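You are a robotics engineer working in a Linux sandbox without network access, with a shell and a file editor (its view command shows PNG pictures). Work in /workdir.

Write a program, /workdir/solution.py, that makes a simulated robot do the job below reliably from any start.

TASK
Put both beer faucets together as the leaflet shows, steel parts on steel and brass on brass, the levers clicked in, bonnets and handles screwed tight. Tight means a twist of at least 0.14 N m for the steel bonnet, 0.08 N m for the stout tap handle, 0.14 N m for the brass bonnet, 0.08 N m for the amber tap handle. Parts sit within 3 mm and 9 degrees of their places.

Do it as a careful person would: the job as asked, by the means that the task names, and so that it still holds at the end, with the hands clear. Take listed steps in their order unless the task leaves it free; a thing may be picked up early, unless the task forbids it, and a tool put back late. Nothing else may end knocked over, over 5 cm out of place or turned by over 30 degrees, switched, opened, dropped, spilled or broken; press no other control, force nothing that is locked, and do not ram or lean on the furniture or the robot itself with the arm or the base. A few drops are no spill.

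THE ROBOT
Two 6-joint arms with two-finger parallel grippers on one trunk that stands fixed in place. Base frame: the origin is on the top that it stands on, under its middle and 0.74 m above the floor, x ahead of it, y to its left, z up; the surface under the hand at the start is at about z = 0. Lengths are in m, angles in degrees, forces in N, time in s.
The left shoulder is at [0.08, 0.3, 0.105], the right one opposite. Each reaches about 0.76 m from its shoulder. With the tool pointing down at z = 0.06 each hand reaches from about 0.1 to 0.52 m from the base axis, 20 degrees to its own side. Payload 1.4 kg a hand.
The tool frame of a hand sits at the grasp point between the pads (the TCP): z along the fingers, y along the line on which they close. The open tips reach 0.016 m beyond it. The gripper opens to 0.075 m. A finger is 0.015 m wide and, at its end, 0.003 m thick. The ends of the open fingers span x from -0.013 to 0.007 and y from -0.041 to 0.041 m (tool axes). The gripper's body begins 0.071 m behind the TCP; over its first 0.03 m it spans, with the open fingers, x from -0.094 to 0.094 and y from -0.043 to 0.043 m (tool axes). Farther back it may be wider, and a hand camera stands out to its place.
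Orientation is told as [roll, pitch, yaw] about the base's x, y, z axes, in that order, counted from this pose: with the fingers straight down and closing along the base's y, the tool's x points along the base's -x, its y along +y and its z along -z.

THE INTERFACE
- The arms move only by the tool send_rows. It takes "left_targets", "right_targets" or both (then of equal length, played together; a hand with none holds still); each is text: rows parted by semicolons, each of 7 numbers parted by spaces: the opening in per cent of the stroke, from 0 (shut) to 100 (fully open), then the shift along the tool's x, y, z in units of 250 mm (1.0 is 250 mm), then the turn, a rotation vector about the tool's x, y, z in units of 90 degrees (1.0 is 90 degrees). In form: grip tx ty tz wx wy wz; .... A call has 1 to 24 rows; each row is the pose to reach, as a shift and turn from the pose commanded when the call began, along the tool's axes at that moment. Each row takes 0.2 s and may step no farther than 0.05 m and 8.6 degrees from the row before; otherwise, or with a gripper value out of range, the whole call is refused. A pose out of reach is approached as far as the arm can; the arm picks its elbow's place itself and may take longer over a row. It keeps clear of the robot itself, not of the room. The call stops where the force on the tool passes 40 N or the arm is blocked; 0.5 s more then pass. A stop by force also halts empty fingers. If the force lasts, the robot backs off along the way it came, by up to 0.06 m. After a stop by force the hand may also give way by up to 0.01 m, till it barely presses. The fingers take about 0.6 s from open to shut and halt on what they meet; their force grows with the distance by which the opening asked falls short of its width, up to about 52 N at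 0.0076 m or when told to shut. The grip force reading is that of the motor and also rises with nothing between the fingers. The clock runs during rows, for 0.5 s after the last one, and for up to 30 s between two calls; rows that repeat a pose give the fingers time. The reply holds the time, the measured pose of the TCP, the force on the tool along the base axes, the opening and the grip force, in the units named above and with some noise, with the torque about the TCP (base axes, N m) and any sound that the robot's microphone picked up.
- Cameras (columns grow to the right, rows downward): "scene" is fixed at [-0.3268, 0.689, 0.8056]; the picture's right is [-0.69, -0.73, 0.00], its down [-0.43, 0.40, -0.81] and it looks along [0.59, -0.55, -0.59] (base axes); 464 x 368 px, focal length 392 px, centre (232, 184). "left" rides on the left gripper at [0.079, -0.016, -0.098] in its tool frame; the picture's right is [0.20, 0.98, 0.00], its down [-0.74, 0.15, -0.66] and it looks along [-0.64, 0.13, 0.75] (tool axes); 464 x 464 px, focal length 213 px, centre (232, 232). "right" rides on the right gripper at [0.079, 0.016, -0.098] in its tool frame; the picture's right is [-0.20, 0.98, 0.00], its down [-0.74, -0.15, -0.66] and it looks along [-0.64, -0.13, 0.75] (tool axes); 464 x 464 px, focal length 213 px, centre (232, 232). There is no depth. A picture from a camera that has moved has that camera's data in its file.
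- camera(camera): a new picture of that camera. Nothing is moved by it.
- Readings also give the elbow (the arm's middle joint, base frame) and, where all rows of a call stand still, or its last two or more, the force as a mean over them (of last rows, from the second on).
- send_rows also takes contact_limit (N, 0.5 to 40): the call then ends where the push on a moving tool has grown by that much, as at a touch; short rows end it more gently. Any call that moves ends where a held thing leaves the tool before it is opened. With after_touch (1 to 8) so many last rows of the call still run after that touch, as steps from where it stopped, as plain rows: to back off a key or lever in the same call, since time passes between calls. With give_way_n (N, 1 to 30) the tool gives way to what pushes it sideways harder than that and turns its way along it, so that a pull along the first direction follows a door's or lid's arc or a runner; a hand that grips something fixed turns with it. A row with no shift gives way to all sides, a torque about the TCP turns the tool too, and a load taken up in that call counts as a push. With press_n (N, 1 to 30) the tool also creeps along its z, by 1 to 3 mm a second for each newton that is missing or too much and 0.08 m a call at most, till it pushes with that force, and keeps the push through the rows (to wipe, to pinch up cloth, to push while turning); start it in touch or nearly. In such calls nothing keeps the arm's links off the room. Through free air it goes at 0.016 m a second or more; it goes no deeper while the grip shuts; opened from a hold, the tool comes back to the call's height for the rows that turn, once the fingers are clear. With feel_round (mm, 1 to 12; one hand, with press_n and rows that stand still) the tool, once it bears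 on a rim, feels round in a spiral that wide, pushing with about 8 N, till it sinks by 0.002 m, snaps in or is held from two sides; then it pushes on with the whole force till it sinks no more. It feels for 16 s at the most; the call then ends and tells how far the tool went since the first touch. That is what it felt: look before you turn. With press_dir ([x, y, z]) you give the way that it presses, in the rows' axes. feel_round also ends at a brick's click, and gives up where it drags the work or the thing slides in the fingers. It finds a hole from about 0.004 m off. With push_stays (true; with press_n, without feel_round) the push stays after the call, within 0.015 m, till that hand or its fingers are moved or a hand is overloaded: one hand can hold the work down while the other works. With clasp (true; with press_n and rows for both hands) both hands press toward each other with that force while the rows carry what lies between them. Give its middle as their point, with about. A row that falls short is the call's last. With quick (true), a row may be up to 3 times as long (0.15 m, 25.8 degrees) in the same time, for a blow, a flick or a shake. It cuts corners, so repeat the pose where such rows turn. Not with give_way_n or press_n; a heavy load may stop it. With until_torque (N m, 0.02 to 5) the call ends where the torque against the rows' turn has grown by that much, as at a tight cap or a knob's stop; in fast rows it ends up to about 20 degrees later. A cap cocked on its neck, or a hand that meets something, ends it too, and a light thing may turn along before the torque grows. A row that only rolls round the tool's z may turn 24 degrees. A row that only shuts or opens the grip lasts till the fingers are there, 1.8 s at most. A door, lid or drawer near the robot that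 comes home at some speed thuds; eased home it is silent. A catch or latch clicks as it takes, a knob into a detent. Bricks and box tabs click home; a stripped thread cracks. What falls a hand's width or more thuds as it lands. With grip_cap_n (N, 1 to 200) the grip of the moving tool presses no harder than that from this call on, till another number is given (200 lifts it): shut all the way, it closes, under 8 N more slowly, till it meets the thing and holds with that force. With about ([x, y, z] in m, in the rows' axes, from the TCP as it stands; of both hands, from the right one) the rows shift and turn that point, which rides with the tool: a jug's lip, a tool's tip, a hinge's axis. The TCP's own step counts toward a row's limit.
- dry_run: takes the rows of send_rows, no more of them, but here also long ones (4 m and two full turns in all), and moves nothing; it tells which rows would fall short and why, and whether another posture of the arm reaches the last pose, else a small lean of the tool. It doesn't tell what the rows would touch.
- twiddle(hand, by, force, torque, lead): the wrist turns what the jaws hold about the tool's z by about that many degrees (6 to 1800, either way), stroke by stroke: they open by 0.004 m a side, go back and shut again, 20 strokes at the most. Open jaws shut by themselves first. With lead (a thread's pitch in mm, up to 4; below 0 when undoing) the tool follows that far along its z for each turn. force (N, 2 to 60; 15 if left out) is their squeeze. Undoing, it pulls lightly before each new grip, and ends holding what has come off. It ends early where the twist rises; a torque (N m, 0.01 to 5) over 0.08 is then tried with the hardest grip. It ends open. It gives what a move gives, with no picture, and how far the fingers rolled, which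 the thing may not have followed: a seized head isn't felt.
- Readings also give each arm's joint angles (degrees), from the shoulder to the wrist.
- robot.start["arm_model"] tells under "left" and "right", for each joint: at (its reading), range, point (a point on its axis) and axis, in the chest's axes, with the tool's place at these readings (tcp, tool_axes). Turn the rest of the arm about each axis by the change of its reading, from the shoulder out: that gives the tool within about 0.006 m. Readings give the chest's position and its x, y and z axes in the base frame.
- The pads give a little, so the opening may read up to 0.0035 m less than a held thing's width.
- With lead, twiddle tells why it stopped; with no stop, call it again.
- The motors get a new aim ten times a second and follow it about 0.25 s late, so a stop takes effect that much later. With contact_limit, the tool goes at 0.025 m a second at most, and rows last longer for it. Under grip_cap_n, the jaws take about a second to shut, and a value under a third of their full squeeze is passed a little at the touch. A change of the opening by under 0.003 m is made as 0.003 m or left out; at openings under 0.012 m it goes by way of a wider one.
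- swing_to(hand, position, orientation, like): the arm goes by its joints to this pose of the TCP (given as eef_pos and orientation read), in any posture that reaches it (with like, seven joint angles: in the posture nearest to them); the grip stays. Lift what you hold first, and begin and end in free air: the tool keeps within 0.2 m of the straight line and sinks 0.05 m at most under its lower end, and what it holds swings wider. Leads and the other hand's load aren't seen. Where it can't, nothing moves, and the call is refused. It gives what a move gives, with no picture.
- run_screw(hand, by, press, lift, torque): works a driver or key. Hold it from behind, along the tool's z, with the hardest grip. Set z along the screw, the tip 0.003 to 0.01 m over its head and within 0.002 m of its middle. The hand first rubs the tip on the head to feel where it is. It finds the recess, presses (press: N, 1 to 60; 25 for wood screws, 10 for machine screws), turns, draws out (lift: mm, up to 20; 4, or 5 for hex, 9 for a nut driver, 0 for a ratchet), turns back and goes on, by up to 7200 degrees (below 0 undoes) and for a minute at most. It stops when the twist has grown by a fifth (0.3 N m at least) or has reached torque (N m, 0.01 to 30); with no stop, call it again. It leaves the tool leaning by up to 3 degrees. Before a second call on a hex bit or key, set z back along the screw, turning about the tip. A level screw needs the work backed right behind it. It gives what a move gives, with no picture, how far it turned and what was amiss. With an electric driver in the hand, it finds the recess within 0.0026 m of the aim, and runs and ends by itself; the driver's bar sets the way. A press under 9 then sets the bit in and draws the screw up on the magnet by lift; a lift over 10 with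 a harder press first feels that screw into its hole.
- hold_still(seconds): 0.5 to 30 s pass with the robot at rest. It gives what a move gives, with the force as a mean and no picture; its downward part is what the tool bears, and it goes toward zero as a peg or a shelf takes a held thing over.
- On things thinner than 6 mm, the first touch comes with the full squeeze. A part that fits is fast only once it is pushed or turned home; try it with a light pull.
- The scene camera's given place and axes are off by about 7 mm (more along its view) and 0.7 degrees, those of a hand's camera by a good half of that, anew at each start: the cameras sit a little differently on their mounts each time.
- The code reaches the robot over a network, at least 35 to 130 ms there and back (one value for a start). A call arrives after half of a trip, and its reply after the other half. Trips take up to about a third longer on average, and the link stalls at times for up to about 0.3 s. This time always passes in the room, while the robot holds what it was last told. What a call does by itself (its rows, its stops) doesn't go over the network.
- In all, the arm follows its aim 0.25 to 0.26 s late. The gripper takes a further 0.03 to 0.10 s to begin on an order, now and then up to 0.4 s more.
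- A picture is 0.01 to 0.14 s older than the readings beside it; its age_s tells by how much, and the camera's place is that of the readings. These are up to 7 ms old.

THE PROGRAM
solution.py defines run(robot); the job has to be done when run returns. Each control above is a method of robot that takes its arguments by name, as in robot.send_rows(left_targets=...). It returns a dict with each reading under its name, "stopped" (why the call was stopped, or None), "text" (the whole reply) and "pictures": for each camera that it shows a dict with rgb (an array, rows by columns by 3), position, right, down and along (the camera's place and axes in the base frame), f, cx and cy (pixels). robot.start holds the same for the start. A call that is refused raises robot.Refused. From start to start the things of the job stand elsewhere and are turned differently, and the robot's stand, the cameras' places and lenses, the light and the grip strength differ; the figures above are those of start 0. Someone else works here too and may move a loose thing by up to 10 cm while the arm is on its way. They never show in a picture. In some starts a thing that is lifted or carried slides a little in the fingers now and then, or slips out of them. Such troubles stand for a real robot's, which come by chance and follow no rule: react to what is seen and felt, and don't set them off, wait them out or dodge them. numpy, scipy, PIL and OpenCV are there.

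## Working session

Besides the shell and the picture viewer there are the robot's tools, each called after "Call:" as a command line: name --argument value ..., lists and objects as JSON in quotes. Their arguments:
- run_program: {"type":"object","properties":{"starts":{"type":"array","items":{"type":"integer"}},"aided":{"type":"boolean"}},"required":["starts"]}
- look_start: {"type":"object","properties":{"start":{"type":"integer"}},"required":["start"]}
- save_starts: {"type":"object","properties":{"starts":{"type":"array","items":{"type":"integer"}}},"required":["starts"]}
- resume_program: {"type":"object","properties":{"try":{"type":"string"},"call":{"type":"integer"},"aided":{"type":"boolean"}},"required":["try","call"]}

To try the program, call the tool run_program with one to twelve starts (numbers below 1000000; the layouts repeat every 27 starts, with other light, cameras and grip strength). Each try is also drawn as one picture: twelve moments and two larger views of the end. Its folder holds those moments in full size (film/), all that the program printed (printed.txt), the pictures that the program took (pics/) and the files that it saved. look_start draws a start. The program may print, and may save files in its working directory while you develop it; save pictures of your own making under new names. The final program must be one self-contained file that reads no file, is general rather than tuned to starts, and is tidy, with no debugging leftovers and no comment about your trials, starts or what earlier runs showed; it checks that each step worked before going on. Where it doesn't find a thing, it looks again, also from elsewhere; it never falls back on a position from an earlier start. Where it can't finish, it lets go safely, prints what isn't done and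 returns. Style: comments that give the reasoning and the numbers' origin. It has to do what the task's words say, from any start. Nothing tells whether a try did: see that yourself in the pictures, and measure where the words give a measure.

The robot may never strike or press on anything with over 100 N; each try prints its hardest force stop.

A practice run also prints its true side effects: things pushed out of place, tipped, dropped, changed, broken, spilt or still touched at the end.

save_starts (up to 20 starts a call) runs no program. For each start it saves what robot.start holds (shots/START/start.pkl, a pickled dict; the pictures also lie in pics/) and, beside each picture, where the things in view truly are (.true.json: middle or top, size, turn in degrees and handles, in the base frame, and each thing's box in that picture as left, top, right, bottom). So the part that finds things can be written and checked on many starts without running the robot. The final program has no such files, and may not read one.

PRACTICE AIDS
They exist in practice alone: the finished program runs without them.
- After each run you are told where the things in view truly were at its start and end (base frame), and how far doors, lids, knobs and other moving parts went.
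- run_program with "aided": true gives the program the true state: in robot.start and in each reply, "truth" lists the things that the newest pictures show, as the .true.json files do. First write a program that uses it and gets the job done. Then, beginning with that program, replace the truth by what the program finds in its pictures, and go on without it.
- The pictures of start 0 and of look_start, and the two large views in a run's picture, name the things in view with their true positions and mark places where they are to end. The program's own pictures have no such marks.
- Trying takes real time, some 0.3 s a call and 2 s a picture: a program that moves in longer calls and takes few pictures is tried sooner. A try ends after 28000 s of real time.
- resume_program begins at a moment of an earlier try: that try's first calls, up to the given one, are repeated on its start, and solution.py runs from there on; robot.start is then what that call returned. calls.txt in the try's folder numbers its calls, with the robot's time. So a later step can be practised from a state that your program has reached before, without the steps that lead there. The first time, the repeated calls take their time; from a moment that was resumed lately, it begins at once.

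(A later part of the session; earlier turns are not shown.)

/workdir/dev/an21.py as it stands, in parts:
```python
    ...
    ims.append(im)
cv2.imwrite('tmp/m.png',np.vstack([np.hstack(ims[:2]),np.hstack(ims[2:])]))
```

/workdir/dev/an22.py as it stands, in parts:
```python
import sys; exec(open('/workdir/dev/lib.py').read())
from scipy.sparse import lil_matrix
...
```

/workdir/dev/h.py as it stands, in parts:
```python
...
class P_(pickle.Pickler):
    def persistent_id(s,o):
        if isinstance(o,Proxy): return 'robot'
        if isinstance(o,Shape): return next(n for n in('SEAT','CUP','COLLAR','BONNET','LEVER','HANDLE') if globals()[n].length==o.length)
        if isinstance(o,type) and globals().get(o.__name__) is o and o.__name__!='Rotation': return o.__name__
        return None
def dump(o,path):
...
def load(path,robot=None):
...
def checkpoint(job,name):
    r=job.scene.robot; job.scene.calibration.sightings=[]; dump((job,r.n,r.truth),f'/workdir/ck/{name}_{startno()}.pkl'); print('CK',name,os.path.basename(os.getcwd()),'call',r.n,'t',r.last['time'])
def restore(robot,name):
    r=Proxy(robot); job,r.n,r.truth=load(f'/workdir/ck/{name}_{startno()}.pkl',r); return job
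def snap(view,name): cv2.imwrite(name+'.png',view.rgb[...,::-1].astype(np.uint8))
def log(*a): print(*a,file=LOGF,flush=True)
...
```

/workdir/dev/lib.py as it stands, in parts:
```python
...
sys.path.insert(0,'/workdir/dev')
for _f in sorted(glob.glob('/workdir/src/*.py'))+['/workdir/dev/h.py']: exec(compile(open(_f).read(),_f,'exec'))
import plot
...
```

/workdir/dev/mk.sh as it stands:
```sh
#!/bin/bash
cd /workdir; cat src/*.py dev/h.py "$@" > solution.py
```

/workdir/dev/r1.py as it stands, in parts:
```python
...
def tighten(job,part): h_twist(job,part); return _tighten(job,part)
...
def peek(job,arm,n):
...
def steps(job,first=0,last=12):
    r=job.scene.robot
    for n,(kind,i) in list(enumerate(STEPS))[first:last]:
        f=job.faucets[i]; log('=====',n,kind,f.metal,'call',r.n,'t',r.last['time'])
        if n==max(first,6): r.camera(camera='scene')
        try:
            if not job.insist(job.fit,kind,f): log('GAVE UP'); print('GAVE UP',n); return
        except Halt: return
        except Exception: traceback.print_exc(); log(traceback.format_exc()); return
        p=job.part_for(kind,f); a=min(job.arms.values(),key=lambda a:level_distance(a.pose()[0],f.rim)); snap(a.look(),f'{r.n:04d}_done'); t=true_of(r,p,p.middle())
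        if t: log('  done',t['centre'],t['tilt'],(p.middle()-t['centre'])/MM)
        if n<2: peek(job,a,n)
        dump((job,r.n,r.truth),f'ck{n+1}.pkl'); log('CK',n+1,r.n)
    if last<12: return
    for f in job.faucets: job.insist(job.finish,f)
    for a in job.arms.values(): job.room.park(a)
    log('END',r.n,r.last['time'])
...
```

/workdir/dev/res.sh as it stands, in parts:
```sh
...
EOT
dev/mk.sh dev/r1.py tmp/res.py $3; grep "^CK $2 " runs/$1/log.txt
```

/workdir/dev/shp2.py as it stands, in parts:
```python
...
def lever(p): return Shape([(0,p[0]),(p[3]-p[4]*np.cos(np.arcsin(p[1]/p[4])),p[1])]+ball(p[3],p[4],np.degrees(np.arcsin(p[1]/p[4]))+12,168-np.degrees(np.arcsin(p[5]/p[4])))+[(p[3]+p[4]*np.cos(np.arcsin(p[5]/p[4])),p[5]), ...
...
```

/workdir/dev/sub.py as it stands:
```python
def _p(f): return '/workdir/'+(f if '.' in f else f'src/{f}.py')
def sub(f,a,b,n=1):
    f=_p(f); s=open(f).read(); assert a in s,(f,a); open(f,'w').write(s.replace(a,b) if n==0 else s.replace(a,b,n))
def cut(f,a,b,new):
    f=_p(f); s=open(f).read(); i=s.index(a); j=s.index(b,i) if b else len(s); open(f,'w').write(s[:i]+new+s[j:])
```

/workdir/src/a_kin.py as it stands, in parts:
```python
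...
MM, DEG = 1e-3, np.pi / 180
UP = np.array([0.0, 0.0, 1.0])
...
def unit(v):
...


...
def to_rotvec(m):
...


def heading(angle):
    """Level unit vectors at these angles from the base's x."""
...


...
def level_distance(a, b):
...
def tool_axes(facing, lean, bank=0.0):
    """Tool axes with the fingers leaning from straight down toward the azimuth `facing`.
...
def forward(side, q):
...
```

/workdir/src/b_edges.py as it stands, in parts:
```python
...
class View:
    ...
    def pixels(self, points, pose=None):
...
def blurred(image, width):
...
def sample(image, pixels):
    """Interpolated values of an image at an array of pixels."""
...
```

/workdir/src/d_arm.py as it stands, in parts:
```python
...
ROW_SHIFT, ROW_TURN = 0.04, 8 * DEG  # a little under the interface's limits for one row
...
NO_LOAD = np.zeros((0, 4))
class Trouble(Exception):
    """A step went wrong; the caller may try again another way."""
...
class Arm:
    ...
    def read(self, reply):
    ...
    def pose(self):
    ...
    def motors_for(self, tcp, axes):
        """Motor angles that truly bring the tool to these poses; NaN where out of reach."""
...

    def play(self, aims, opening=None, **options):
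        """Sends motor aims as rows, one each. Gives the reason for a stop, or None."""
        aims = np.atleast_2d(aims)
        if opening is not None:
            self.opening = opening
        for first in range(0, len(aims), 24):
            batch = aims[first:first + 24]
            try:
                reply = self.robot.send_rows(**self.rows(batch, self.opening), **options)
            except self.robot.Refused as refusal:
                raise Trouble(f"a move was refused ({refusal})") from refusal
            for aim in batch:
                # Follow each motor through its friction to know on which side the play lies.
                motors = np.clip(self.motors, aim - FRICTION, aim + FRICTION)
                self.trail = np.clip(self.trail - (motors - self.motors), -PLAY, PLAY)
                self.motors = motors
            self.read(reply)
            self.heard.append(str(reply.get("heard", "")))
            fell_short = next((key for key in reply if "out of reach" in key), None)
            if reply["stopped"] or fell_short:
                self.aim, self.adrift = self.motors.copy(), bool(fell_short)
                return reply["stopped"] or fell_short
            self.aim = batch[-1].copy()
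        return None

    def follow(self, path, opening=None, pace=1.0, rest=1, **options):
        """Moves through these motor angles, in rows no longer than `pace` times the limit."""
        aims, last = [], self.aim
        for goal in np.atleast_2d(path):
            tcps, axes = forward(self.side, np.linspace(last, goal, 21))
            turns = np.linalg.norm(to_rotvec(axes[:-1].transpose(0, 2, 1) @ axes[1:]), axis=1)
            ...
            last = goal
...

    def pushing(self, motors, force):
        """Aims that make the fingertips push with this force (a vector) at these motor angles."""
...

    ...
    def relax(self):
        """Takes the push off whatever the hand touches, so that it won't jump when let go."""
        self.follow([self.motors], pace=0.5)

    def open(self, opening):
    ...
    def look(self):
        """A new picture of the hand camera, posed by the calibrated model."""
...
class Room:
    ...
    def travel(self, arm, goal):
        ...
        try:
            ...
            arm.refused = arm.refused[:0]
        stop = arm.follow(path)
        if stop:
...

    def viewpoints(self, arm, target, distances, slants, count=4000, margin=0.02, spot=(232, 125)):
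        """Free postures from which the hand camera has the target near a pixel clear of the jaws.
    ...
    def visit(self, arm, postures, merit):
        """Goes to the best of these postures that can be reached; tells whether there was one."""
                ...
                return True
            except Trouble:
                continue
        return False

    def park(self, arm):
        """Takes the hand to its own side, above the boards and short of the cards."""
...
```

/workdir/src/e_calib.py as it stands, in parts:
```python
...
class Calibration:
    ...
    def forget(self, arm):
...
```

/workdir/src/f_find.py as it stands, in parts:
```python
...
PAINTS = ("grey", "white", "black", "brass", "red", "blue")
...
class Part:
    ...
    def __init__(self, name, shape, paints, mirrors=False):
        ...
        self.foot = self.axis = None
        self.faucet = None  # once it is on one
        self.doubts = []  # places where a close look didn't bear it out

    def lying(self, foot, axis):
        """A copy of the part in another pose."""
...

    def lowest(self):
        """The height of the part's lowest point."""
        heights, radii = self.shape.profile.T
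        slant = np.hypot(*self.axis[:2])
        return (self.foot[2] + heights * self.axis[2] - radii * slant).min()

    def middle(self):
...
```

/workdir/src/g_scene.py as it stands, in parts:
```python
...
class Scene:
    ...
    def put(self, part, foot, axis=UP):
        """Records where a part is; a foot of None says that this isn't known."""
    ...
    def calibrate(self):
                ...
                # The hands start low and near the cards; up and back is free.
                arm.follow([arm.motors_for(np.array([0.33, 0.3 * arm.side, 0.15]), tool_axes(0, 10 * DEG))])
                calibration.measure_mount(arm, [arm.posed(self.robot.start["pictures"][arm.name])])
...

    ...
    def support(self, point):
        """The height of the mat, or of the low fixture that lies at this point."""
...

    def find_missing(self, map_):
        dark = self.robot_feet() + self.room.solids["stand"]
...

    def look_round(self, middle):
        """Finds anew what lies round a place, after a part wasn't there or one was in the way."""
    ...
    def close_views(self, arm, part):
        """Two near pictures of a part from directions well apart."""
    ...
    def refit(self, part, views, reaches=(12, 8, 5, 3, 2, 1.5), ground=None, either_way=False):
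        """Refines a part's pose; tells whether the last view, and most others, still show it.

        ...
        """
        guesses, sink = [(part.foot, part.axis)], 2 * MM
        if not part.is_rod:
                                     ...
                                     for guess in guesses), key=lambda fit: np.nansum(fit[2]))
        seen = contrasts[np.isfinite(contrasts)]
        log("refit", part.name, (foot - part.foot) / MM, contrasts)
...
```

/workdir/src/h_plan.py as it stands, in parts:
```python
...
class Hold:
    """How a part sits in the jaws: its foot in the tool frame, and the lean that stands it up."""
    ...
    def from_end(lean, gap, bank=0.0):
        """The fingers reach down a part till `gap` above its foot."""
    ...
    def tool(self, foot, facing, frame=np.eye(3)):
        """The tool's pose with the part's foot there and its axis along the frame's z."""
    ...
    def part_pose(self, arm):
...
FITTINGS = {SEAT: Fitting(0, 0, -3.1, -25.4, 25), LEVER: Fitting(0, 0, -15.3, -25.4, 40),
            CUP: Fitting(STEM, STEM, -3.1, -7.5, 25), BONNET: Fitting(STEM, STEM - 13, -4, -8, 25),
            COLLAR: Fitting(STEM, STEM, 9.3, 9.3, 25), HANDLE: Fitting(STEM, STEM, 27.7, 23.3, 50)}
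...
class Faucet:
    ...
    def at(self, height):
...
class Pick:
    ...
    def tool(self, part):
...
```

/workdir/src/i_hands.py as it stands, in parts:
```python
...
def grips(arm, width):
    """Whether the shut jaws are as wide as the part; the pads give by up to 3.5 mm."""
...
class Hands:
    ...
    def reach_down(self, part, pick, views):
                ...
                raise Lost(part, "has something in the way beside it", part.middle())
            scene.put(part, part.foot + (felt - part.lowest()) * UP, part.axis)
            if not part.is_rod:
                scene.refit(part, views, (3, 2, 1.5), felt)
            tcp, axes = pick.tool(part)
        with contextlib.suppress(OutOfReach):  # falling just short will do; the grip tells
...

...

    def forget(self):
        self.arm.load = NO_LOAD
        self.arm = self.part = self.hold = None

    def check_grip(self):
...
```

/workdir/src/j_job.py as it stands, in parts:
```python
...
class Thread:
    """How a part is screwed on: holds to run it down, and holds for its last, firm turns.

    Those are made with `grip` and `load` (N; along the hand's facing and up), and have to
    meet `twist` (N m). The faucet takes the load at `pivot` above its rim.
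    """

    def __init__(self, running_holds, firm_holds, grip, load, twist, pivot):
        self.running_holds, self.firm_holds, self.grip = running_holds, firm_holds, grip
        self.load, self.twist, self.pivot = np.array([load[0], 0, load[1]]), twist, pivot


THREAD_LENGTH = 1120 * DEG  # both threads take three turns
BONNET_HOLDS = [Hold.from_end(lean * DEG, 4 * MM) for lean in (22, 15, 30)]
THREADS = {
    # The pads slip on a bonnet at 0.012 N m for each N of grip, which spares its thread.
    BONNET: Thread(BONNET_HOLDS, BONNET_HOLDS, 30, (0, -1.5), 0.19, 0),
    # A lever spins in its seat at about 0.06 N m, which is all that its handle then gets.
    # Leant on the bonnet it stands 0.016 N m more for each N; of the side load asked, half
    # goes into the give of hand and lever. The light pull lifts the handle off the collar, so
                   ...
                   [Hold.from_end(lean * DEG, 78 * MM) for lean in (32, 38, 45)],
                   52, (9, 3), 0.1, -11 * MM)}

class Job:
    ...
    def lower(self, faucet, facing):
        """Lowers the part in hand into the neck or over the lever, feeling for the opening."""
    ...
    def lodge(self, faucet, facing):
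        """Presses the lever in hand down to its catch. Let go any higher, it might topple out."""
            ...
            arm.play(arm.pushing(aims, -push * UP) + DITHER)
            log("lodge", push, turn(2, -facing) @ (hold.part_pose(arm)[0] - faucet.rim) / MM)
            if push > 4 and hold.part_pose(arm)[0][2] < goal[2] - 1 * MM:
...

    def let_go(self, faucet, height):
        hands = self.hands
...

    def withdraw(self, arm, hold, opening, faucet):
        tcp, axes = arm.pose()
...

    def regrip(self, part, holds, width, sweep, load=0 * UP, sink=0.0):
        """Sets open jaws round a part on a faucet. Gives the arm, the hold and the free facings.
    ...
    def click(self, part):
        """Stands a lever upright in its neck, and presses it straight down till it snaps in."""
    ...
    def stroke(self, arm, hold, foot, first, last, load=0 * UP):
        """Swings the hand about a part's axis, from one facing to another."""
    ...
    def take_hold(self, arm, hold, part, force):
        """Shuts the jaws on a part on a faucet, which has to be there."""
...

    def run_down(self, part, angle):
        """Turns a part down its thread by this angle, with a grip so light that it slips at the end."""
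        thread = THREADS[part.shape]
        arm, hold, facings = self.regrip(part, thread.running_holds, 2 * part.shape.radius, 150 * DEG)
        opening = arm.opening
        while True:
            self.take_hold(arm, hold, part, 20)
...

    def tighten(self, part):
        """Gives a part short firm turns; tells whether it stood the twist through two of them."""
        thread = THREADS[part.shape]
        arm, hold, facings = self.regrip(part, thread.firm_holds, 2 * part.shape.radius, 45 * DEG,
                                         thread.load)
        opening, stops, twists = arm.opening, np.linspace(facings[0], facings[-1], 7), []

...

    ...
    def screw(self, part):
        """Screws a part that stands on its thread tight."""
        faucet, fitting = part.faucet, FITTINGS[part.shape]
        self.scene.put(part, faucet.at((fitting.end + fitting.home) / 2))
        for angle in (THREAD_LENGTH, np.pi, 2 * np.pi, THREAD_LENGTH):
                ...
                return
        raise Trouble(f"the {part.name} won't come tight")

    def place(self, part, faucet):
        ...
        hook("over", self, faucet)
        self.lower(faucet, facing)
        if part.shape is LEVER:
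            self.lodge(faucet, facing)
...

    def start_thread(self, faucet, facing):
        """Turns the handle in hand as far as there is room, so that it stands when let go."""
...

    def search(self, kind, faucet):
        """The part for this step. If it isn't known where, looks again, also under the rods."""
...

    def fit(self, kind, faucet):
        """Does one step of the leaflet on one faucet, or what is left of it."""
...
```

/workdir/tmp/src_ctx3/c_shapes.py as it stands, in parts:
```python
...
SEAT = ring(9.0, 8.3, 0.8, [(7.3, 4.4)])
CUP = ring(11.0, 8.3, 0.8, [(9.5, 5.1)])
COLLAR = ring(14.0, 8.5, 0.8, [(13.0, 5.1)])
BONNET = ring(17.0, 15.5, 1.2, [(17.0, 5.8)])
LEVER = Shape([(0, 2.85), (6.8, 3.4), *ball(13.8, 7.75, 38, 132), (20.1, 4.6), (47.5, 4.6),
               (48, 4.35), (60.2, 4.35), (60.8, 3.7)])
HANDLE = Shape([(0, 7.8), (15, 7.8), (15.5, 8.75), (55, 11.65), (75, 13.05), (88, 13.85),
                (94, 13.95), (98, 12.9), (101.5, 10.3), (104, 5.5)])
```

```bash
cd /workdir; cat > tmp/e.py <<'E'
exec(open('dev/sub.py').read())
# rows are spaced in play
cut('d_arm','    def play(self, aims','        if opening is not None:','''    def spaced(self, path, pace):
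        """Motor angles through this path, in rows no longer than `pace` times the limit."""
        knots = np.r_[[self.aim], np.atleast_2d(path)]
        tcps, axes = forward(self.side, np.linspace(knots[:-1], knots[1:], 21))
        turns = to_rotvec((axes[:-1].swapaxes(-1, -2) @ axes[1:]).reshape(-1, 3, 3))
        strides = np.maximum(np.linalg.norm(turns, axis=-1).reshape(20, -1) / ROW_TURN,
                             np.linalg.norm(np.diff(tcps, axis=0), axis=-1) / ROW_SHIFT)
        return np.concatenate([np.linspace(start, end, int(20 * stride / pace) + 2)[1:]
                               for start, end, stride in zip(knots, knots[1:], strides.max(0))])

    def play(self, path, opening=None, pace=1.0, **options):
        """Moves the motors' aim through these angles. Gives the reason for a stop, or None."""
        aims = self.spaced(path, pace)
''')
cut('d_arm','    def follow(self','    def pushing(self','')
sub('d_arm','self.follow([self.motors], pace=0.5)','self.play([self.motors] * 2, pace=0.5)')
sub('d_arm','stop = arm.follow(path)','stop = arm.play(path + [goal])')
sub('g_scene','arm.follow([arm.motors_for(np.array([0.33, 0.3 * arm.side, 0.15]), tool_axes(0, 10 * DEG))])','arm.play(arm.motors_for(np.array([0.33, 0.3 * arm.side, 0.15]), tool_axes(0, 10 * DEG)))')
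# rods rest on something
sub('g_scene','    def find_missing(self','''    def air_under(self, part):
        """The least gap between a part's underside and the mat or fixture below it."""
        return min(point[2] - self.support(point) for point in part.underside())

    def find_missing(self''')
sub('f_find','''    def lowest(self):
        """The height of the part's lowest point."""
        heights, radii = self.shape.profile.T
        slant = np.hypot(*self.axis[:2])
        return (self.foot[2] + heights * self.axis[2] - radii * slant).min()
''','''    def underside(self):
        """A point under each corner of the part's profile."""
        heights, radii = self.shape.profile.T[..., None]
        return self.foot + heights * self.axis - radii * np.hypot(*self.axis[:2]) * UP

    def lowest(self):
        return self.underside()[:, 2].min()
''')
cut('g_scene','        guesses, sink = [(part.foot','        seen = contrasts[np','''        # From views close together the height is unsure, but a part rests on something. A rod
        # that seems sunk into a fixture may just as well lie beside it.
        drop, sink = self.air_under(part), 1.2 * MM
        if ground is not None:
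            drop, sink = part.lowest() - ground, (0.4 if part.is_rod else 0.1) * MM
        elif part.is_rod:
            drop = max(drop, min(part.lowest(), 0))
        guesses = [(part.foot - drop * UP, part.axis)]
        if part.is_rod and ground is None and drop > 3 * MM:
            guesses.append((part.foot, part.axis))
        if part.is_rod and either_way:
            guesses += [(foot + part.shape.length * axis, -axis) for foot, axis in guesses]
        spread = [5 * MM, 5 * MM, sink], 5 * DEG * part.is_rod
        # The arm's model errs by about 1.5 mm between postures; the last view's is the one to work in.
        slack = np.r_[[1.5 * MM] * (len(views) - 1), 0.4 * MM]
        fits = [part.fit(views, *guess, *spread, reaches, slack=slack) for guess in guesses]
        foot, axis, contrasts = max(fits, key=lambda fit: np.nansum(fit[2]) - 15 * max(
            self.air_under(part.lying(*fit[:2])), 0))
''')
sub('i_hands','''            scene.put(part, part.foot + (felt - part.lowest()) * UP, part.axis)
            if not part.is_rod:
                scene.refit(part, views, (3, 2, 1.5), felt)
''','''            scene.put(part, part.foot + (felt - part.lowest()) * UP, part.axis)
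            scene.refit(part, views, (4, 3, 2, 1.5), felt)
''')
# lodge
sub('j_job','''            log("lodge", push,''','''            self.hands.check_grip()
            log("lodge", push,''')
# screw state
sub('f_find','''        self.faucet = None  # once it is on one
''','''        self.faucet = None  # once it is on one
        self.to_turn = 0.0  # what is thought to be left of its thread
''')
sub('j_job','THREAD_LENGTH = 1120 * DEG  # both threads take three turns','THREAD_LENGTH = 1100 * DEG  # both threads take three turns; the hand lags a little')
sub('j_job','''    Those are made with `grip` and `load` (N; along the hand's facing and up), and have to
    meet `twist` (N m). The faucet takes the load at `pivot` above its rim.
    """

    def __init__(self, running_holds, firm_holds, grip, load, twist, pivot):
        self.running_holds, self.firm_holds, self.grip = running_holds, firm_holds, grip
''','''    Those are made through `sweep` with `grip` and `load` (N; along the hand's facing and up),
    and have to meet `twist` (N m). The faucet takes the load at `pivot` above its rim.
    """

    def __init__(self, running_holds, firm_holds, sweep, grip, load, twist, pivot):
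        self.running_holds, self.firm_holds = running_holds, firm_holds
        self.sweep, self.grip = sweep, grip
''')
sub('j_job','''which spares its thread.
    BONNET: Thread(BONNET_HOLDS, BONNET_HOLDS, 30, (0''','''which spares its thread.
    # In a long slip they would roll off it.
    BONNET: Thread(BONNET_HOLDS, BONNET_HOLDS, 30 * DEG, 30, (0''')
sub('j_job','52, (9, 3), 0.1, -11 * MM)}','45 * DEG, 52, (9, 3), 0.1, -11 * MM)}')
sub('j_job','''2 * part.shape.radius, 45 * DEG,
                                         thread.load)
        opening, stops, twists = arm.opening, np.linspace(facings[0], facings[-1], 7), []''','''2 * part.shape.radius,
                                         thread.sweep, thread.load)
        opening, stops, twists = arm.opening, np.linspace(facings[0], facings[-1], 7), []''')
cut('j_job','    def run_down(self','    def tighten(self','''    def run_down(self, part):
        """Turns a part down the rest of its thread, with a grip so light that it slips at the end."""
        thread = THREADS[part.shape]
        arm, hold, facings = self.regrip(part, thread.running_holds, 2 * part.shape.radius,
                                         np.clip(part.to_turn, 45 * DEG, 150 * DEG))
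        opening, first = arm.opening, facings[0]
        while True:
            last = max(facings[-1], first - part.to_turn)
            self.take_hold(arm, hold, part, 20)
            part.to_turn -= first - last
            self.stroke(arm, hold, part.foot, first, last, -1.5 * UP)
            log(f"left {part.to_turn / DEG:.0f} width {arm.width / MM:.1f}", arm.heard[-1], (hold.part_pose(arm)[0] - part.foot) / MM)
            arm.play([arm.motors_for(*hold.tool(part.foot, last))] * 2, opening)
            if part.to_turn < 10 * DEG:
                break
            self.stroke(arm, hold, part.foot, last, first)
        self.withdraw(arm, hold, opening, part.faucet)

''')
cut('j_job','        self.scene.put(part, faucet.at((fitting.end + fitting.home) / 2))','        raise Trouble(f"the {part.name} won','''        for more in np.array([0, 90, 180, 360, 720]) * DEG:
            part.to_turn += more
            if part.to_turn > 10 * DEG:
                share = part.to_turn / THREAD_LENGTH / 2
                self.scene.put(part, faucet.at(fitting.home + share * (fitting.end - fitting.home)))
                self.run_down(part)
            self.scene.put(part, faucet.at(fitting.home))
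            if self.tighten(part):
                return
''')
cut('j_job','        self.lower(faucet, facing)\n        if part.shape is LEVER','    def start_thread','''        arm, hold, width = self.hands.arm, self.hands.hold, self.hands.width
        try:
            self.lower(faucet, facing)
            if part.shape is LEVER:
                self.lodge(faucet, facing)
            if part.shape is HANDLE:
                self.start_thread(faucet, facing)
            self.hands.check_grip()
        except Lost as lost:
            # Lost in the mouth, it has most likely gone on; what follows will tell.
            if lost.place[2] > faucet.at(fitting.mouth)[2]:
                raise
        self.hands.forget()
        part.faucet, part.to_turn = faucet, THREAD_LENGTH
        self.scene.put(part, faucet.at(fitting.end if part.shape in (LEVER, *THREADS) else fitting.home))
        self.withdraw(arm, hold, width + 10 * MM, faucet)

''')
cut('j_job','    def let_go(self','    def withdraw(self','')
sub('i_hands','''    def forget(self):
        self.arm.load = NO_LOAD
''','''    def forget(self):
        for arm in self.arms.values():
            arm.load = NO_LOAD
''')
sub('dev/r1.py',"    r=job.scene.robot\n    for n,(kind,i)","    r=job.scene.robot\n    if first==0: peek(job,job.arms[1],-1); job.room.park(job.arms[1])\n    for n,(kind,i)")
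sub('dev/h.py',"    return o\n","    if isinstance(o,tuple) and hasattr(o[0],'scene'):\n        for p in o[0].scene.parts: p.to_turn=getattr(p,'to_turn',0)\n    return o\n")
E
python3 tmp/e.py; grep -n "follow(\|let_go" src/*.py dev/r1.py; ls runs/*/peek*.pkl | wc -l; ls dev | tr '\n' ' '
```

```text
16
an1.py an10.py an11.py an12.py an13.py an14.py an15.py an16.py an17.py an18.py an19.py an2.py an20.py an21.py an22.py an3.py an4.py an5.py an6.py an7.py an8.py an9.py base0.py crop.py dry.py dry2.py errfit.py g1.py gfit.py h.py kba.py kba2.py kin.py kp.py lib.py mk.sh mm.py mont.py ortho.py plot.py r1.py reach.py res.sh sba.py sfit.py sfit2.py sfm.py shp.py shp2.py st.py sub.py t1.py t2.py t3.py t4.py t_cal.py t_sur.py why.py x0.py x1.py x10.py x18.py x2.py x3.py x4.py x5.py x6.py x7.py x8.py x9.py 
```

```bash
cd /workdir; cat > tmp/e.py <<'E'
exec(open('dev/sub.py').read())
sub('j_job','''        except Lost as lost:
            # Lost in the mouth, it has most likely gone on; what follows will tell.
            if lost.place[2] > faucet.at(fitting.mouth)[2]:
                raise''','''        except Trouble:
            # If it left the jaws past the mouth, it has most likely gone on; what follows will tell.
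            if grips(arm, width) or hold.part_pose(arm)[0][2] > faucet.at(fitting.mouth)[2]:
                raise''')
E
python3 tmp/e.py; cat > dev/an23.py <<'E'
import sys; exec(open('/workdir/dev/lib.py').read())
ims=[]
for f in sorted(sum([glob.glob(a+'/peek*.pkl') for a in sys.argv[1:]],[]),key=lambda f:(f[-5],f)):
    v,rim,seated,mat=load(f); g=np.arange(-14,14,0.2)*MM; P=np.dstack(list(np.meshgrid(g,g))+[np.zeros((len(g),)*2)])+rim-16.4*MM*UP
    im=sample(v.rgb.astype(np.float32),v.pixels(P)).astype(np.uint8)[...,::-1].copy(); cv2.putText(im,f'{f.split("start")[1].replace("/peek"," ")[:-4]} {"Y" if seated else "n"} {np.linalg.norm(v.place-rim)/MM:.0f} {np.arccos(unit(v.place-rim)[2])/DEG:.0f}',(2,12),0,.4,(0,0,255)); ims.append(im)
while len(ims)%8: ims.append(0*im)
cv2.imwrite('tmp/m.png',np.vstack([np.hstack(ims[k:k+8]) for k in range(0,len(ims),8)]))
E
python3 dev/an23.py runs/069_*
```

```text
(no output)
```

View /workdir/tmp/m.png

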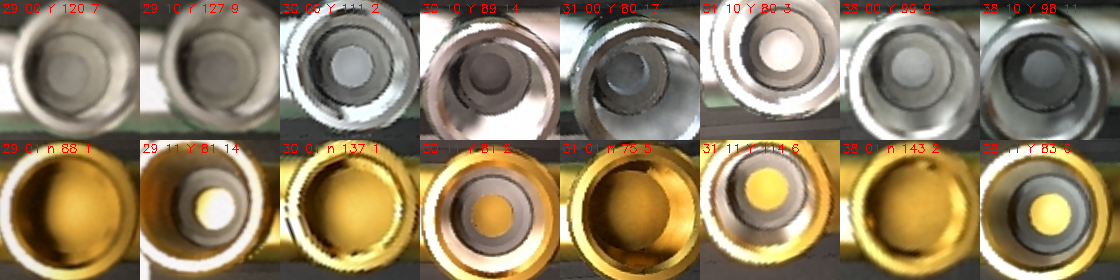

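```bash
cd /workdir; dev/mk.sh dev/r1.py; python3 -c "import ast;ast.parse(open('solution.py').read())"
```

```text
(no output)
```

Call:
run_program --starts '[31,33]' --aided true

```text
start 31: the program ran to its end; ended at 2298 s after 1412 calls; force stops 0; side effects: none; picture: runs/071_start31/film.png
truly, at the start (base frame, m): bearing cup middle [0.102, 0.139, 0.006], turned -9.0 degrees; brass collar middle [0.117, -0.173, 0.007], turned 15.0 degrees; steel lever middle [0.156, -0.041, 0.007], turned 130.0 degrees; steel bonnet middle [0.266, -0.294, 0.009], turned 162.0 degrees; stout tap handle middle [0.298, 0.403, 0.016], turned 149.0 degrees; brass lever middle [0.253, 0.289, 0.009], turned 139.0 degrees; brass bonnet middle [0.356, 0.17, 0.009], turned -87.0 degrees; amber tap handle middle [0.444, -0.195, 0.011], turned 55.0 degrees; drying board middle [0.355, -0.247, 0.014], turned -100.0 degrees; drying board middle [0.31, 0.313, 0.014], turned -85.0 degrees; leaflet middle [0.545, 0.351, 0.133], turned -86.0 degrees; faucet parts card middle [0.592, -0.352, 0.142], turned -93.0 degrees
truly, at the end (base frame, m): steel collar middle [0.235, 0.06, 0.147], turned 153.0 degrees; brass collar middle [0.235, -0.06, 0.147], turned -87.0 degrees; steel bonnet middle [0.235, 0.06, 0.132], turned -123.0 degrees; stout tap handle middle [0.235, 0.06, 0.206], turned -11.0 degrees; brass bonnet middle [0.235, -0.06, 0.132], turned -146.0 degrees; amber tap handle middle [0.234, -0.06, 0.207], turned 136.0 degrees; drying board middle [0.31, 0.313, 0.014], turned -85.0 degrees; drying board middle [0.355, -0.247, 0.014], turned -100.0 degrees; leaflet middle [0.545, 0.351, 0.133], turned -86.0 degrees; faucet parts card middle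 [0.592, -0.352, 0.142], turned -93.0 degrees
Mishap: the amber handle slipped out.

start 33: the program ran to its end; ended at 2103 s after 1319 calls; force stops 0; side effects: none; picture: runs/071_start33/film.png
truly, at the start (base frame, m): lever seat middle [0.458, -0.087, 0.005], turned 75.0 degrees; lever seat middle [0.282, -0.368, 0.005], turned -5.0 degrees; brass lever middle [0.333, 0.333, 0.007], turned -145.0 degrees; amber tap handle middle [0.341, -0.22, 0.012], turned -60.0 degrees; drying board middle [0.36, -0.305, 0.014], turned -90.0 degrees; faucet parts card middle [0.522, -0.361, 0.142], turned -106.0 degrees; drying board middle [0.36, 0.205, 0.014], turned -90.0 degrees; leaflet middle [0.568, 0.226, 0.133], turned -83.0 degrees
truly, at the end (base frame, m): steel collar middle [0.235, 0.01, 0.147], turned 11.0 degrees; brass collar middle [0.236, -0.109, 0.147], turned -4.0 degrees; steel bonnet middle [0.235, 0.01, 0.132], turned 159.0 degrees; stout tap handle middle [0.235, 0.011, 0.207], turned -59.0 degrees; brass bonnet middle [0.235, -0.11, 0.132], turned 127.0 degrees; amber tap handle middle [0.235, -0.11, 0.207], turned -15.0 degrees; drying board middle [0.36, -0.305, 0.014], turned -90.0 degrees; faucet parts card middle [0.522, -0.361, 0.142], turned -106.0 degrees; drying board middle [0.36, 0.205, 0.014], turned -90.0 degrees; leaflet middle [0.568, 0.226, 0.133], turned -83.0 degrees
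Mishap: the second seat wasn't in the jaws (0.0 mm).
```

```bash
cd /workdir; grep -B14 -A8 MISHAP runs/071_start31/log.txt | cut -c1-170; echo; grep -B14 -A10 MISHAP runs/071_start33/log.txt | cut -c1-170; grep -h "^review\|^twists\|^straight" runs/071_*/log.txt | cut -c1-110;  python3 dev/an23.py runs/071_*
```

```text
   rel (60, -9.0, 4, [0.238, 0.054, 0.207])
  done [0.236, 0.059, 0.207] 1 [ 4.87 -8.81 -0.8 ]
CK 11 1069
===== 11 handle brass call 1069 t 1746.5
amber handle right lean -90 merit 0.63 aside
refit amber handle [-0.72  0.36 -0.18] [0.77 0.81]
refit amber handle [ 0.77 -0.53  0.48] [0.76 0.81 0.71]
felt -0.0 seen 0.0
refit amber handle [-0.01 -0.    0.05] [0.76 0.81 0.71]
reached [-0.08 -0.13 -0.15] False False
hold [ 0.05 -0.   -0.18] [0.66]
  true hold [ -7.31 -17.42   2.75] tilt 88/88
the right arm was stopped on its way: stopped in row 4 (right hand): the held thing left the tool; the commanded pose is now the measured one
spurned [ -14.16   -1.52  131.5    47.6    92.82 -104.29]
MISHAP 1099 the amber handle slipped out | check_grip < set_aside < fetch < place 
find amber handle 0.60 [ 470.69 -248.77    9.65] [-0.91  0.38  0.15]
amber handle right lean -64 merit 0.95 aside
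refit amber handle [ 0.55 -2.49  0.78] [0.6  0.75]
refit amber handle [-1.57  1.25  1.02] [0.67 0.66 0.7 ]
reached [-0.   -0.24  0.32] False False
hold [ 1.04 -0.    1.6 ] [0.49]
  true hold [ -8.07 -15.61   1.88] tilt 80/80
amber handle right lean 64 merit 0.97 

reached [ 0.48 -0.09 -0.15] False False
hold [ 0.38 -0.   -1.86] [0.41]
  true hold [-5.2  -9.83  1.81] tilt 1/1
  true over [-2.12 -3.26  3.57] tilt 1/0
sink [0. 6.] [0.37 5.97 3.44]
sink [0. 0.] [ 0.58 -0.19 -4.83]
CK 1 246
===== 1 seat brass call 246 t 375.9
second seat right lean 22 merit 0.94 
refit second seat [ 0.51  0.06 -1.47] [0.7  0.57]
refit second seat [-0.44  1.02  0.46] [0.69 0.55 0.66]
felt 0.2 seen 1.0
refit second seat [ 0.53 -0.23  0.02] [0.69 0.55 0.65]
reached [-0.46  0.32 -0.06] False False
MISHAP 269 the second seat wasn't in the jaws (0.0 mm) | take < fetch < place < fit 
refit second cup [-0.57 -0.12 -0.42] [0.66 0.64 0.62]
refit steel lever [ 0.5   0.53 -0.76] [0.87 0.77 0.78 0.79]
find second seat 0.63 [ 313.23 -439.28    0.36] [-0.  0.  1.]
second seat right lean 22 merit 0.94 
refit second seat [-0.35  0.76  0.82] [0.59 0.61]
refit second seat [0.15 0.98 0.18] [0.59 0.61 0.68]
felt 0.2 seen 1.4
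refit second seat [ 0.64 -0.5   0.02] [0.59 0.61 0.67]
reached [ 0.22 -0.18 -0.43] False False
hold [-0.17 -0.   -0.47] [0.39]
review left 12 [0.45 0.27 0.26 1.49 1.16 0.91 0.54 0.99 1.06 1.21 0.52 0.42]
review right 12 [0.4  0.41 0.85 0.54 0.99 0.27 0.11 0.23 0.04 0.51 0.44 0.83]
twists [0.32] idle 0.05 right lean 22 [75. 45.] 
twists [0.32 0.34] idle 0.09 right lean 22 [75. 45.] 
twists [0.39] idle 0.07 right lean 22 [60. 30.] 
twists [0.39 0.27] idle 0.13 right lean 22 [60. 30.] 
twists [0.05] idle 0.16 left lean 38 [-30. -75.] 
twists [0.05 0.14] idle 0.13 left lean 38 [-30. -75.] 
twists [0.05 0.14 0.15] idle 0.18 left lean 38 [-30. -75.] 
twists [0.18] idle 0.10 right lean 32 [75. 30.] 
twists [0.18 0.17] idle 0.10 right lean 32 [75. 30.] 
straight 1.5 [ 0.55 -1.24  2.37] [ 0.04 -0.11 57.3 ] [0.78 0.85]
straight 1.1 [ 0.78 -0.81  1.6 ] [ 0.18  0.36 57.29] [0.8  0.85]
straight 0.9 [-0.33 -0.9   1.  ] [-0.23  0.14 57.3 ] [0.73 0.85]
review left 12 [0.8  0.43 0.46 0.84 0.53 0.7  0.27 0.8  0.53 1.33 0.54 2.02]
review right 12 [0.74 0.32 0.85 0.24 1.1  0.97 1.15 0.39 0.61 0.68 1.49 0.57]
twists [0.3] idle 0.10 right lean 22 [82.5 52.5] 
twists [0.3  0.36] idle 0.11 right lean 22 [82.5 52.5] 
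twists [0.36] idle 0.10 right lean 22 [67.5 37.5] 
twists [0.36 0.33] idle 0.13 right lean 22 [67.5 37.5] 
twists [0.11] idle 0.11 left lean 32 [-37.5 -82.5] 
twists [0.11 0.15] idle 0.10 left lean 32 [-37.5 -82.5] 
twists [0.14] idle 0.14 right lean 32 [67.5 22.5] 
twists [0.14 0.14] idle 0.17 right lean 32 [67.5 22.5] 
straight 1.1 [0.45 0.77 0.98] [ 0.26  0.14 57.3 ] [0.81 0.8 ]
straight 0.4 [-0.17 -0.09  2.43] [-0.14  0.38 57.29] [0.81 0.7 ]
```

View /workdir/tmp/m.png

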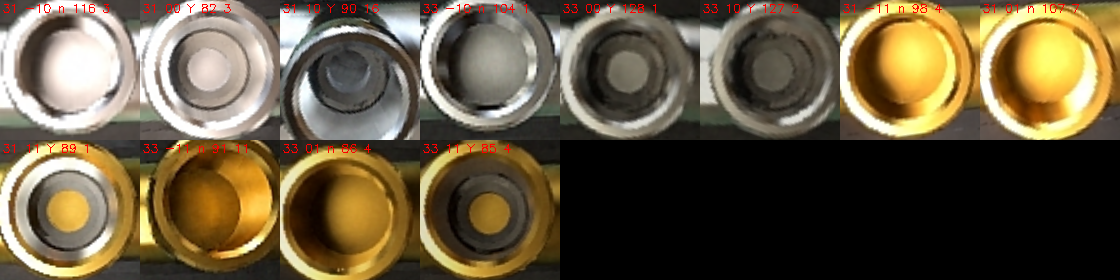

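```bash
cd /workdir; cat > tmp/e.py <<'E'
exec(open('dev/sub.py').read())
s=open('src/f_find.py').read()
s+='''

def shows_seat(view, faucet):
    """Whether the crisp edge of a seat's bore shows on the smooth floor of a neck."""
    around = heading(np.arange(0, 360, 15) * DEG)
    radii = SEAT.creases[0, 1] + np.array([-0.7, 0.7, -1.9])[:, None, None] * MM
    offsets = np.stack(np.meshgrid(*[np.arange(-3, 3.1, 0.3) * MM] * 2, 0), -1).reshape(-1, 1, 1, 3)
    middle = faucet.at(FITTINGS[SEAT].home + SEAT.creases[0, 0])
    inside, outside, deeper = sample(np.log(view.rgb + 10), view.pixels(
        middle + offsets + radii * around)).swapaxes(0, 1)
    # A smooth floor darkens toward the wall too, but about as much farther in.
    steps = np.median(np.linalg.norm(outside - inside, axis=-1) - 2 * np.linalg.norm(inside - deeper, axis=-1), 1)
    log("seat", steps.max())
    return steps.max() > 0.1


def shows_cup(view, faucet):
    """Whether blue shows round the lever, where the top of a cup belongs."""
    ring = faucet.at(FITTINGS[CUP].home + CUP.length) + 6.5 * MM * heading(np.arange(0, 360, 15) * DEG)
    blue = sample(view.paints[..., PAINTS.index("blue")], view.pixels(ring)).mean() / 255
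    log("cup", blue)
    return blue > 0.15
'''
open('src/f_find.py','w').write(s)
E
python3 tmp/e.py; cat > tmp/a.py <<'E'
exec(open('/workdir/dev/lib.py').read())
for f in sorted(glob.glob('runs/*/peek*.pkl'),key=lambda f:(f[-5],f)):
    v,rim,seated,mat=load(f); v.rgb=v.rgb.astype(np.float32); print(f[5:],seated,'%.0f'%(np.linalg.norm(v.place-rim)/MM),end=' '); shows_seat(v,Faucet('a','b',rim))
E
python3 tmp/a.py
```

```text
069_start29/peek00.pkl True 120 seat 0.12579909
069_start29/peek10.pkl True 127 seat 0.17474467
069_start30/peek00.pkl True 111 seat 0.65811896
069_start30/peek10.pkl True 89 seat 0.21103413
069_start31/peek00.pkl True 80 seat 0.32119504
069_start31/peek10.pkl True 80 seat 0.20447035
069_start38/peek00.pkl True 99 seat 0.20023978
069_start38/peek10.pkl True 98 seat 0.46984893
071_start31/peek-10.pkl False 116 seat 0.08153948
071_start31/peek00.pkl True 82 seat 0.3930961
071_start31/peek10.pkl True 90 seat 0.25453454
071_start33/peek-10.pkl False 104 seat 0.08468858
071_start33/peek00.pkl True 128 seat 1.1185415
071_start33/peek10.pkl True 127 seat 0.58374584
069_start29/peek01.pkl False 88 seat 0.099714875
069_start29/peek11.pkl True 81 seat 0.74733675
069_start30/peek01.pkl False 137 seat 0.036438677
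069_start30/peek11.pkl True 81 seat 0.44812208
069_start31/peek01.pkl False 75 seat 0.17067528
069_start31/peek11.pkl True 114 seat 0.14366505
069_start38/peek01.pkl False 143 seat 0.04985864
069_start38/peek11.pkl True 83 seat 0.9033858
071_start31/peek-11.pkl False 98 seat 0.1326435
071_start31/peek01.pkl False 107 seat 0.08250025
071_start31/peek11.pkl True 89 seat 0.4813347
071_start33/peek-11.pkl False 91 seat 0.103747964
071_start33/peek01.pkl False 86 seat 0.08480899
071_start33/peek11.pkl True 85 seat 0.6027347
```

```bash
cd /workdir; cat > tmp/a.py <<'E'
exec(open('/workdir/dev/lib.py').read())
D=[load(f) for f in sorted(glob.glob('runs/*/peek*.pkl'),key=lambda f:(f[-5],f)) if '069_start31' not in f]
def m(v,rim,rng,q,k,d,blur):
    around = heading(np.arange(0, 360, 15) * DEG)
    radii = 4.4*MM + np.array([-d, d, -3*d])[:, None, None] * MM
    offsets = np.stack(np.meshgrid(*[np.arange(-rng, rng+.1, 0.3) * MM] * 2, 0), -1).reshape(-1, 1, 1, 3)
    im=np.log(v.rgb.astype(np.float32)+10); im=blurred(im,blur) if blur else im
    i,o,dd = sample(im, v.pixels(rim-18.1*MM*UP+offsets + radii * around)).swapaxes(0, 1)
    return np.quantile(np.linalg.norm(o-i,axis=-1)-k*np.linalg.norm(i-dd,axis=-1),q,axis=1).max()
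for rng,q,k,d,b in itertools.product((2.1,3),(.25,.4),(0,1,2),(.5,.7),(0,)):
    r=np.array([m(v,rim,rng,q,k,d,b) for v,rim,s,_ in D]); s=np.array([x[2] for x in D]); print(rng,q,k,d,b,np.sort(r[s])[:4],np.sort(r[~s])[-3:])
E
python3 tmp/a.py
```

```text
2.1 0.25 0 0.5 0 [0.13 0.16 0.21 0.23] [0.14 0.14 0.26]
2.1 0.25 0 0.7 0 [0.15 0.17 0.25 0.31] [0.19 0.19 0.32]
2.1 0.25 1 0.5 0 [-0.    0.01  0.08  0.09] [0.05 0.06 0.06]
2.1 0.25 1 0.7 0 [0.   0.1  0.12 0.12] [0.09 0.12 0.13]
2.1 0.25 2 0.5 0 [-0.09 -0.08 -0.06 -0.05] [-0.01 -0.    0.02]
2.1 0.25 2 0.7 0 [-0.07 -0.07 -0.04  0.01] [-0.01  0.03  0.04]
2.1 0.4 0 0.5 0 [0.2  0.21 0.27 0.35] [0.16 0.19 0.3 ]
2.1 0.4 0 0.7 0 [0.23 0.24 0.31 0.44] [0.23 0.24 0.37]
2.1 0.4 1 0.5 0 [0.08 0.11 0.16 0.17] [0.08 0.09 0.13]
2.1 0.4 1 0.7 0 [0.14 0.18 0.18 0.26] [0.14 0.15 0.16]
2.1 0.4 2 0.5 0 [0.   0.   0.04 0.08] [0.01 0.03 0.04]
2.1 0.4 2 0.7 0 [0.05 0.07 0.07 0.12] [0.04 0.06 0.11]
3 0.25 0 0.5 0 [0.13 0.16 0.21 0.23] [0.14 0.14 0.26]
3 0.25 0 0.7 0 [0.15 0.17 0.25 0.31] [0.19 0.19 0.32]
3 0.25 1 0.5 0 [0.02 0.04 0.08 0.09] [0.05 0.06 0.07]
3 0.25 1 0.7 0 [0.05 0.1  0.12 0.12] [0.1  0.12 0.13]
3 0.25 2 0.5 0 [-0.05 -0.03 -0.03 -0.01] [-0.    0.    0.02]
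3 0.25 2 0.7 0 [-0.07 -0.02 -0.01  0.01] [0.03 0.03 0.04]
3 0.4 0 0.5 0 [0.2  0.21 0.27 0.35] [0.16 0.19 0.3 ]
3 0.4 0 0.7 0 [0.24 0.26 0.31 0.44] [0.23 0.27 0.38]
3 0.4 1 0.5 0 [0.08 0.11 0.16 0.17] [0.08 0.09 0.13]
3 0.4 1 0.7 0 [0.14 0.18 0.18 0.26] [0.15 0.16 0.17]
3 0.4 2 0.5 0 [0.   0.04 0.07 0.09] [0.02 0.03 0.04]
3 0.4 2 0.7 0 [0.07 0.07 0.12 0.12] [0.06 0.06 0.11]
```

```bash
cd /workdir; cat > tmp/e.py <<'E'
exec(open('dev/sub.py').read())
sub('f_find','''    return steps.max() > 0.1
''','''    return steps.max() > 0.14  # a seat gives 0.2 to 1, a bare floor about 0.08
''')
sub('j_job','''    def search(self, kind''','''    def look_into(self, part):
        """Checks from above that a seat or a cup sits in its neck."""
        scene, room, faucet, foot = self.scene, self.room, part.faucet, part.foot
        arm = min(self.arms.values(), key=lambda arm: level_distance(arm.pose()[0], faucet.rim))
        postures, eyes = room.viewpoints(arm, faucet.rim, (0.08, 0.13), (0, 15 * DEG), 30000, 12 * MM)
        merit = -np.linalg.norm(eyes - faucet.rim, axis=1) - 0.02 * abs(postures - arm.motors).max(1)
        shows = shows_seat if part.shape is SEAT else shows_cup
        if room.visit(arm, postures, merit) and shows(scene.look(arm), faucet):
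            return
        # A neck may be too dark to tell, and a second seat in it would spoil the faucet. So
        # only finding the part elsewhere proves that it isn't in there.
        part.faucet = None
        scene.put(part, None)
        try:
            scene.look_round(faucet.rim)
            beside = part.foot is not None and scene.refit(part, scene.close_views(arm, part))
        except Trouble:
            beside = False
        if beside:
            raise Trouble(f"the {part.name} fell beside its faucet")
        part.faucet = faucet
        scene.put(part, foot)

    def feel_for(self, part):
        """Checks by its width that a collar sits round the lever."""
        hold = Hold.from_end(22 * DEG, 4 * MM)
        arm, hold, _ = self.regrip(part, [hold, Hold.from_end(30 * DEG, 4 * MM)], 2 * COLLAR.radius, 30 * DEG)
        opening = arm.opening
        self.take_hold(arm, hold, part, 10)
        self.withdraw(arm, hold, opening, part.faucet)

    def search(self, kind''')
sub('j_job','''        hold = Hold.from_end(22 * DEG, 4 * MM)
        arm, hold, _ = self.regrip(part, [hold, Hold.from_end(30 * DEG, 4 * MM)], 2 * COLLAR.radius, 30 * DEG)''','''        arm, hold, _ = self.regrip(part, RING_HOLDS, 2 * COLLAR.radius, 30 * DEG)''')
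sub('j_job','BONNET_HOLDS','RING_HOLDS',0)
sub('j_job','''        if part.shape is LEVER:
            self.click(part)
        if part.shape in THREADS:
            self.screw(part)
''','''        {SEAT: self.look_into, LEVER: self.click, CUP: self.look_into, BONNET: self.screw,
         COLLAR: self.feel_for, HANDLE: self.screw}[part.shape](part)
''')
sub('dev/r1.py',"    if first==0: peek(job,job.arms[1],-1); job.room.park(job.arms[1])\n","")
sub('dev/r1.py',"        if n<2: peek(job,a,n)\n","")
sub('g_scene','''        guesses = [(part.foot - drop * UP, part.axis)]''','''        guesses = [(part.foot - drop * UP, part.axis)]''')
E
python3 tmp/e.py; head -c 1500 runs/071_start33/calls.txt; python3 - <<'E'
import os,glob
for R in ('runs/071_start31','runs/071_start33','runs/069_start29'):
    t=[os.path.getmtime(f'/workdir/{R}/ck{k}.pkl') for k in range(13)]; print([round(b-a) for a,b in zip(t,t[1:])], len(glob.glob(f'/workdir/{R}/pics/*.png')))
E
```

```text
1 1.3 s send_rows
2 2.5 s send_rows
3 2.7 s dry_run
4 4.6 s send_rows
5 4.7 s camera
6 5.1 s dry_run
7 6.7 s send_rows
8 6.7 s camera
9 7.0 s dry_run
10 8.8 s send_rows
11 8.8 s camera
12 9.2 s dry_run
13 13.3 s send_rows
14 13.4 s camera
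15 13.8 s dry_run
16 16.5 s send_rows
17 16.6 s camera
18 17.0 s dry_run
19 22.0 s send_rows
20 22.0 s camera
21 22.5 s dry_run
22 24.2 s send_rows
23 24.3 s camera
24 24.7 s dry_run
25 30.1 s send_rows
26 32.5 s send_rows
27 32.6 s camera
28 33.0 s dry_run
29 35.0 s send_rows
30 35.0 s camera
31 35.5 s dry_run
32 37.8 s send_rows
33 37.9 s camera
34 38.4 s dry_run
35 40.5 s send_rows
36 40.6 s camera
37 41.1 s dry_run
38 42.5 s send_rows
39 42.6 s camera
40 43.1 s dry_run
41 47.6 s send_rows
42 48.3 s dry_run
43 50.5 s send_rows
44 50.6 s camera
45 51.3 s dry_run
46 53.1 s send_rows
47 53.1 s camera
48 53.9 s dry_run
49 55.3 s send_rows
50 55.4 s camera
51 56.7 s dry_run
52 62.1 s send_rows
53 64.6 s send_rows
54 64.7 s camera
55 65.6 s dry_run
56 70.1 s send_rows
57 70.2 s camera
58 71.0 s dry_run
59 73.2 s send_rows
60 73.3 s camera
61 74.0 s dry_run
62 76.6 s send_rows
63 76.6 s camera
64 77.5 s dry_run
65 81.2 s send_rows
66 81.3 s camera
67 82.2 s dry_run
68 86.5 s send_rows
69 86.6 s camera
70 87.4 s dry_run
71 89.3 s send_rows
72 89.4 s camera
73 90.3 s dry_run
74 93.5 s send_rows
75 93.6 s camera
76 94.5 s dry_run
77 96.5 s send_rows
78 96.5 s camera
79 97.4 s dry_run
80 100.2 s send_rows
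81 101.8 s dry_run
82 105.0 s send_rows
83 1[43, 44, 47, 68, 34, 28, 116, 111, 23, 26, 162, 221] 182
[43, 53, 41, 65, 31, 26, 112, 118, 19, 21, 167, 167] 172
[40, 26, 61, 57, 21, 23, 133, 133, 28, 32, 195, 176] 159
```

```bash
cd /workdir; dev/mk.sh dev/r1.py; python3 -c "import ast;ast.parse(open('solution.py').read())"; python3 -m pyflakes solution.py 2>/dev/null | head
```

```text
(no output)
```

Call:
run_program --starts '[27,28,56,57,32,35,37,39]' --aided true

```text
start 27: the simulator could not run this start; take another

start 28: the simulator could not run this start; take another

start 56: the simulator could not run this start; take another

start 57: the simulator could not run this start; take another

start 32: the program ran to its end; ended at 1777 s after 960 calls; force stops 0; side effects: faucet bonnet1 is still touched; picture: runs/072_start32/film.png
truly, at the start (base frame, m): bearing cup middle [0.354, 0.159, 0.006], turned 44.0 degrees; steel collar middle [0.086, -0.001, 0.007], turned 90.0 degrees; lever seat middle [0.047, -0.145, 0.005], turned 20.0 degrees; steel lever middle [0.336, -0.167, 0.007], turned 33.0 degrees; steel bonnet middle [0.169, -0.286, 0.009], turned 80.0 degrees; stout tap handle middle [0.307, 0.218, 0.021], turned 174.0 degrees; brass lever middle [0.215, 0.364, 0.007], turned -14.0 degrees; brass bonnet middle [0.146, 0.268, 0.009], turned -115.0 degrees; amber tap handle middle [0.271, -0.388, 0.011], turned -143.0 degrees; faucet parts card middle [0.526, -0.347, 0.142], turned -80.0 degrees; drying board middle [0.31, -0.255, 0.014], turned -90.0 degrees; drying board middle [0.279, 0.244, 0.014], turned -87.0 degrees; leaflet middle [0.556, 0.391, 0.133], turned -75.0 degrees
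truly, at the end (base frame, m): steel collar middle [0.086, -0.001, 0.007], turned 90.0 degrees; bearing cup middle [0.185, -0.06, 0.128], turned 26.0 degrees; brass collar middle [0.37, -0.054, 0.007], turned 61.0 degrees; steel lever middle [0.185, 0.06, 0.136], turned -108.0 degrees; steel bonnet middle [0.185, 0.06, 0.132], turned -134.0 degrees; brass lever middle [0.185, -0.06, 0.136], turned 163.0 degrees; brass bonnet middle [0.184, -0.059, 0.142], turned -118.0 degrees; amber tap handle middle [0.271, -0.388, 0.011], turned -143.0 degrees; drying board middle [0.31, -0.255, 0.014], turned -90.0 degrees; faucet parts card middle [0.526, -0.347, 0.142], turned -80.0 degrees
Mishap: the left hand was stopped: stopped in row 1 (left hand): the held thing left the tool; the commanded pose is now the measured one.
Mishap: the brass lever slipped out.
Mishap: the left hand was stopped: stopped in row 6 (left hand): the held thing left the tool; the commanded pose is now the measured one.
Mishap: the brass bonnet slipped out.
Mishap: the brass bonnet sticks on the lever.
Mishap: the brass bonnet sticks on the lever.

start 35: the simulator could not run this start; take another

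start 37: the simulator could not run this start; take another

start 39: the simulator could not run this start; take another
```

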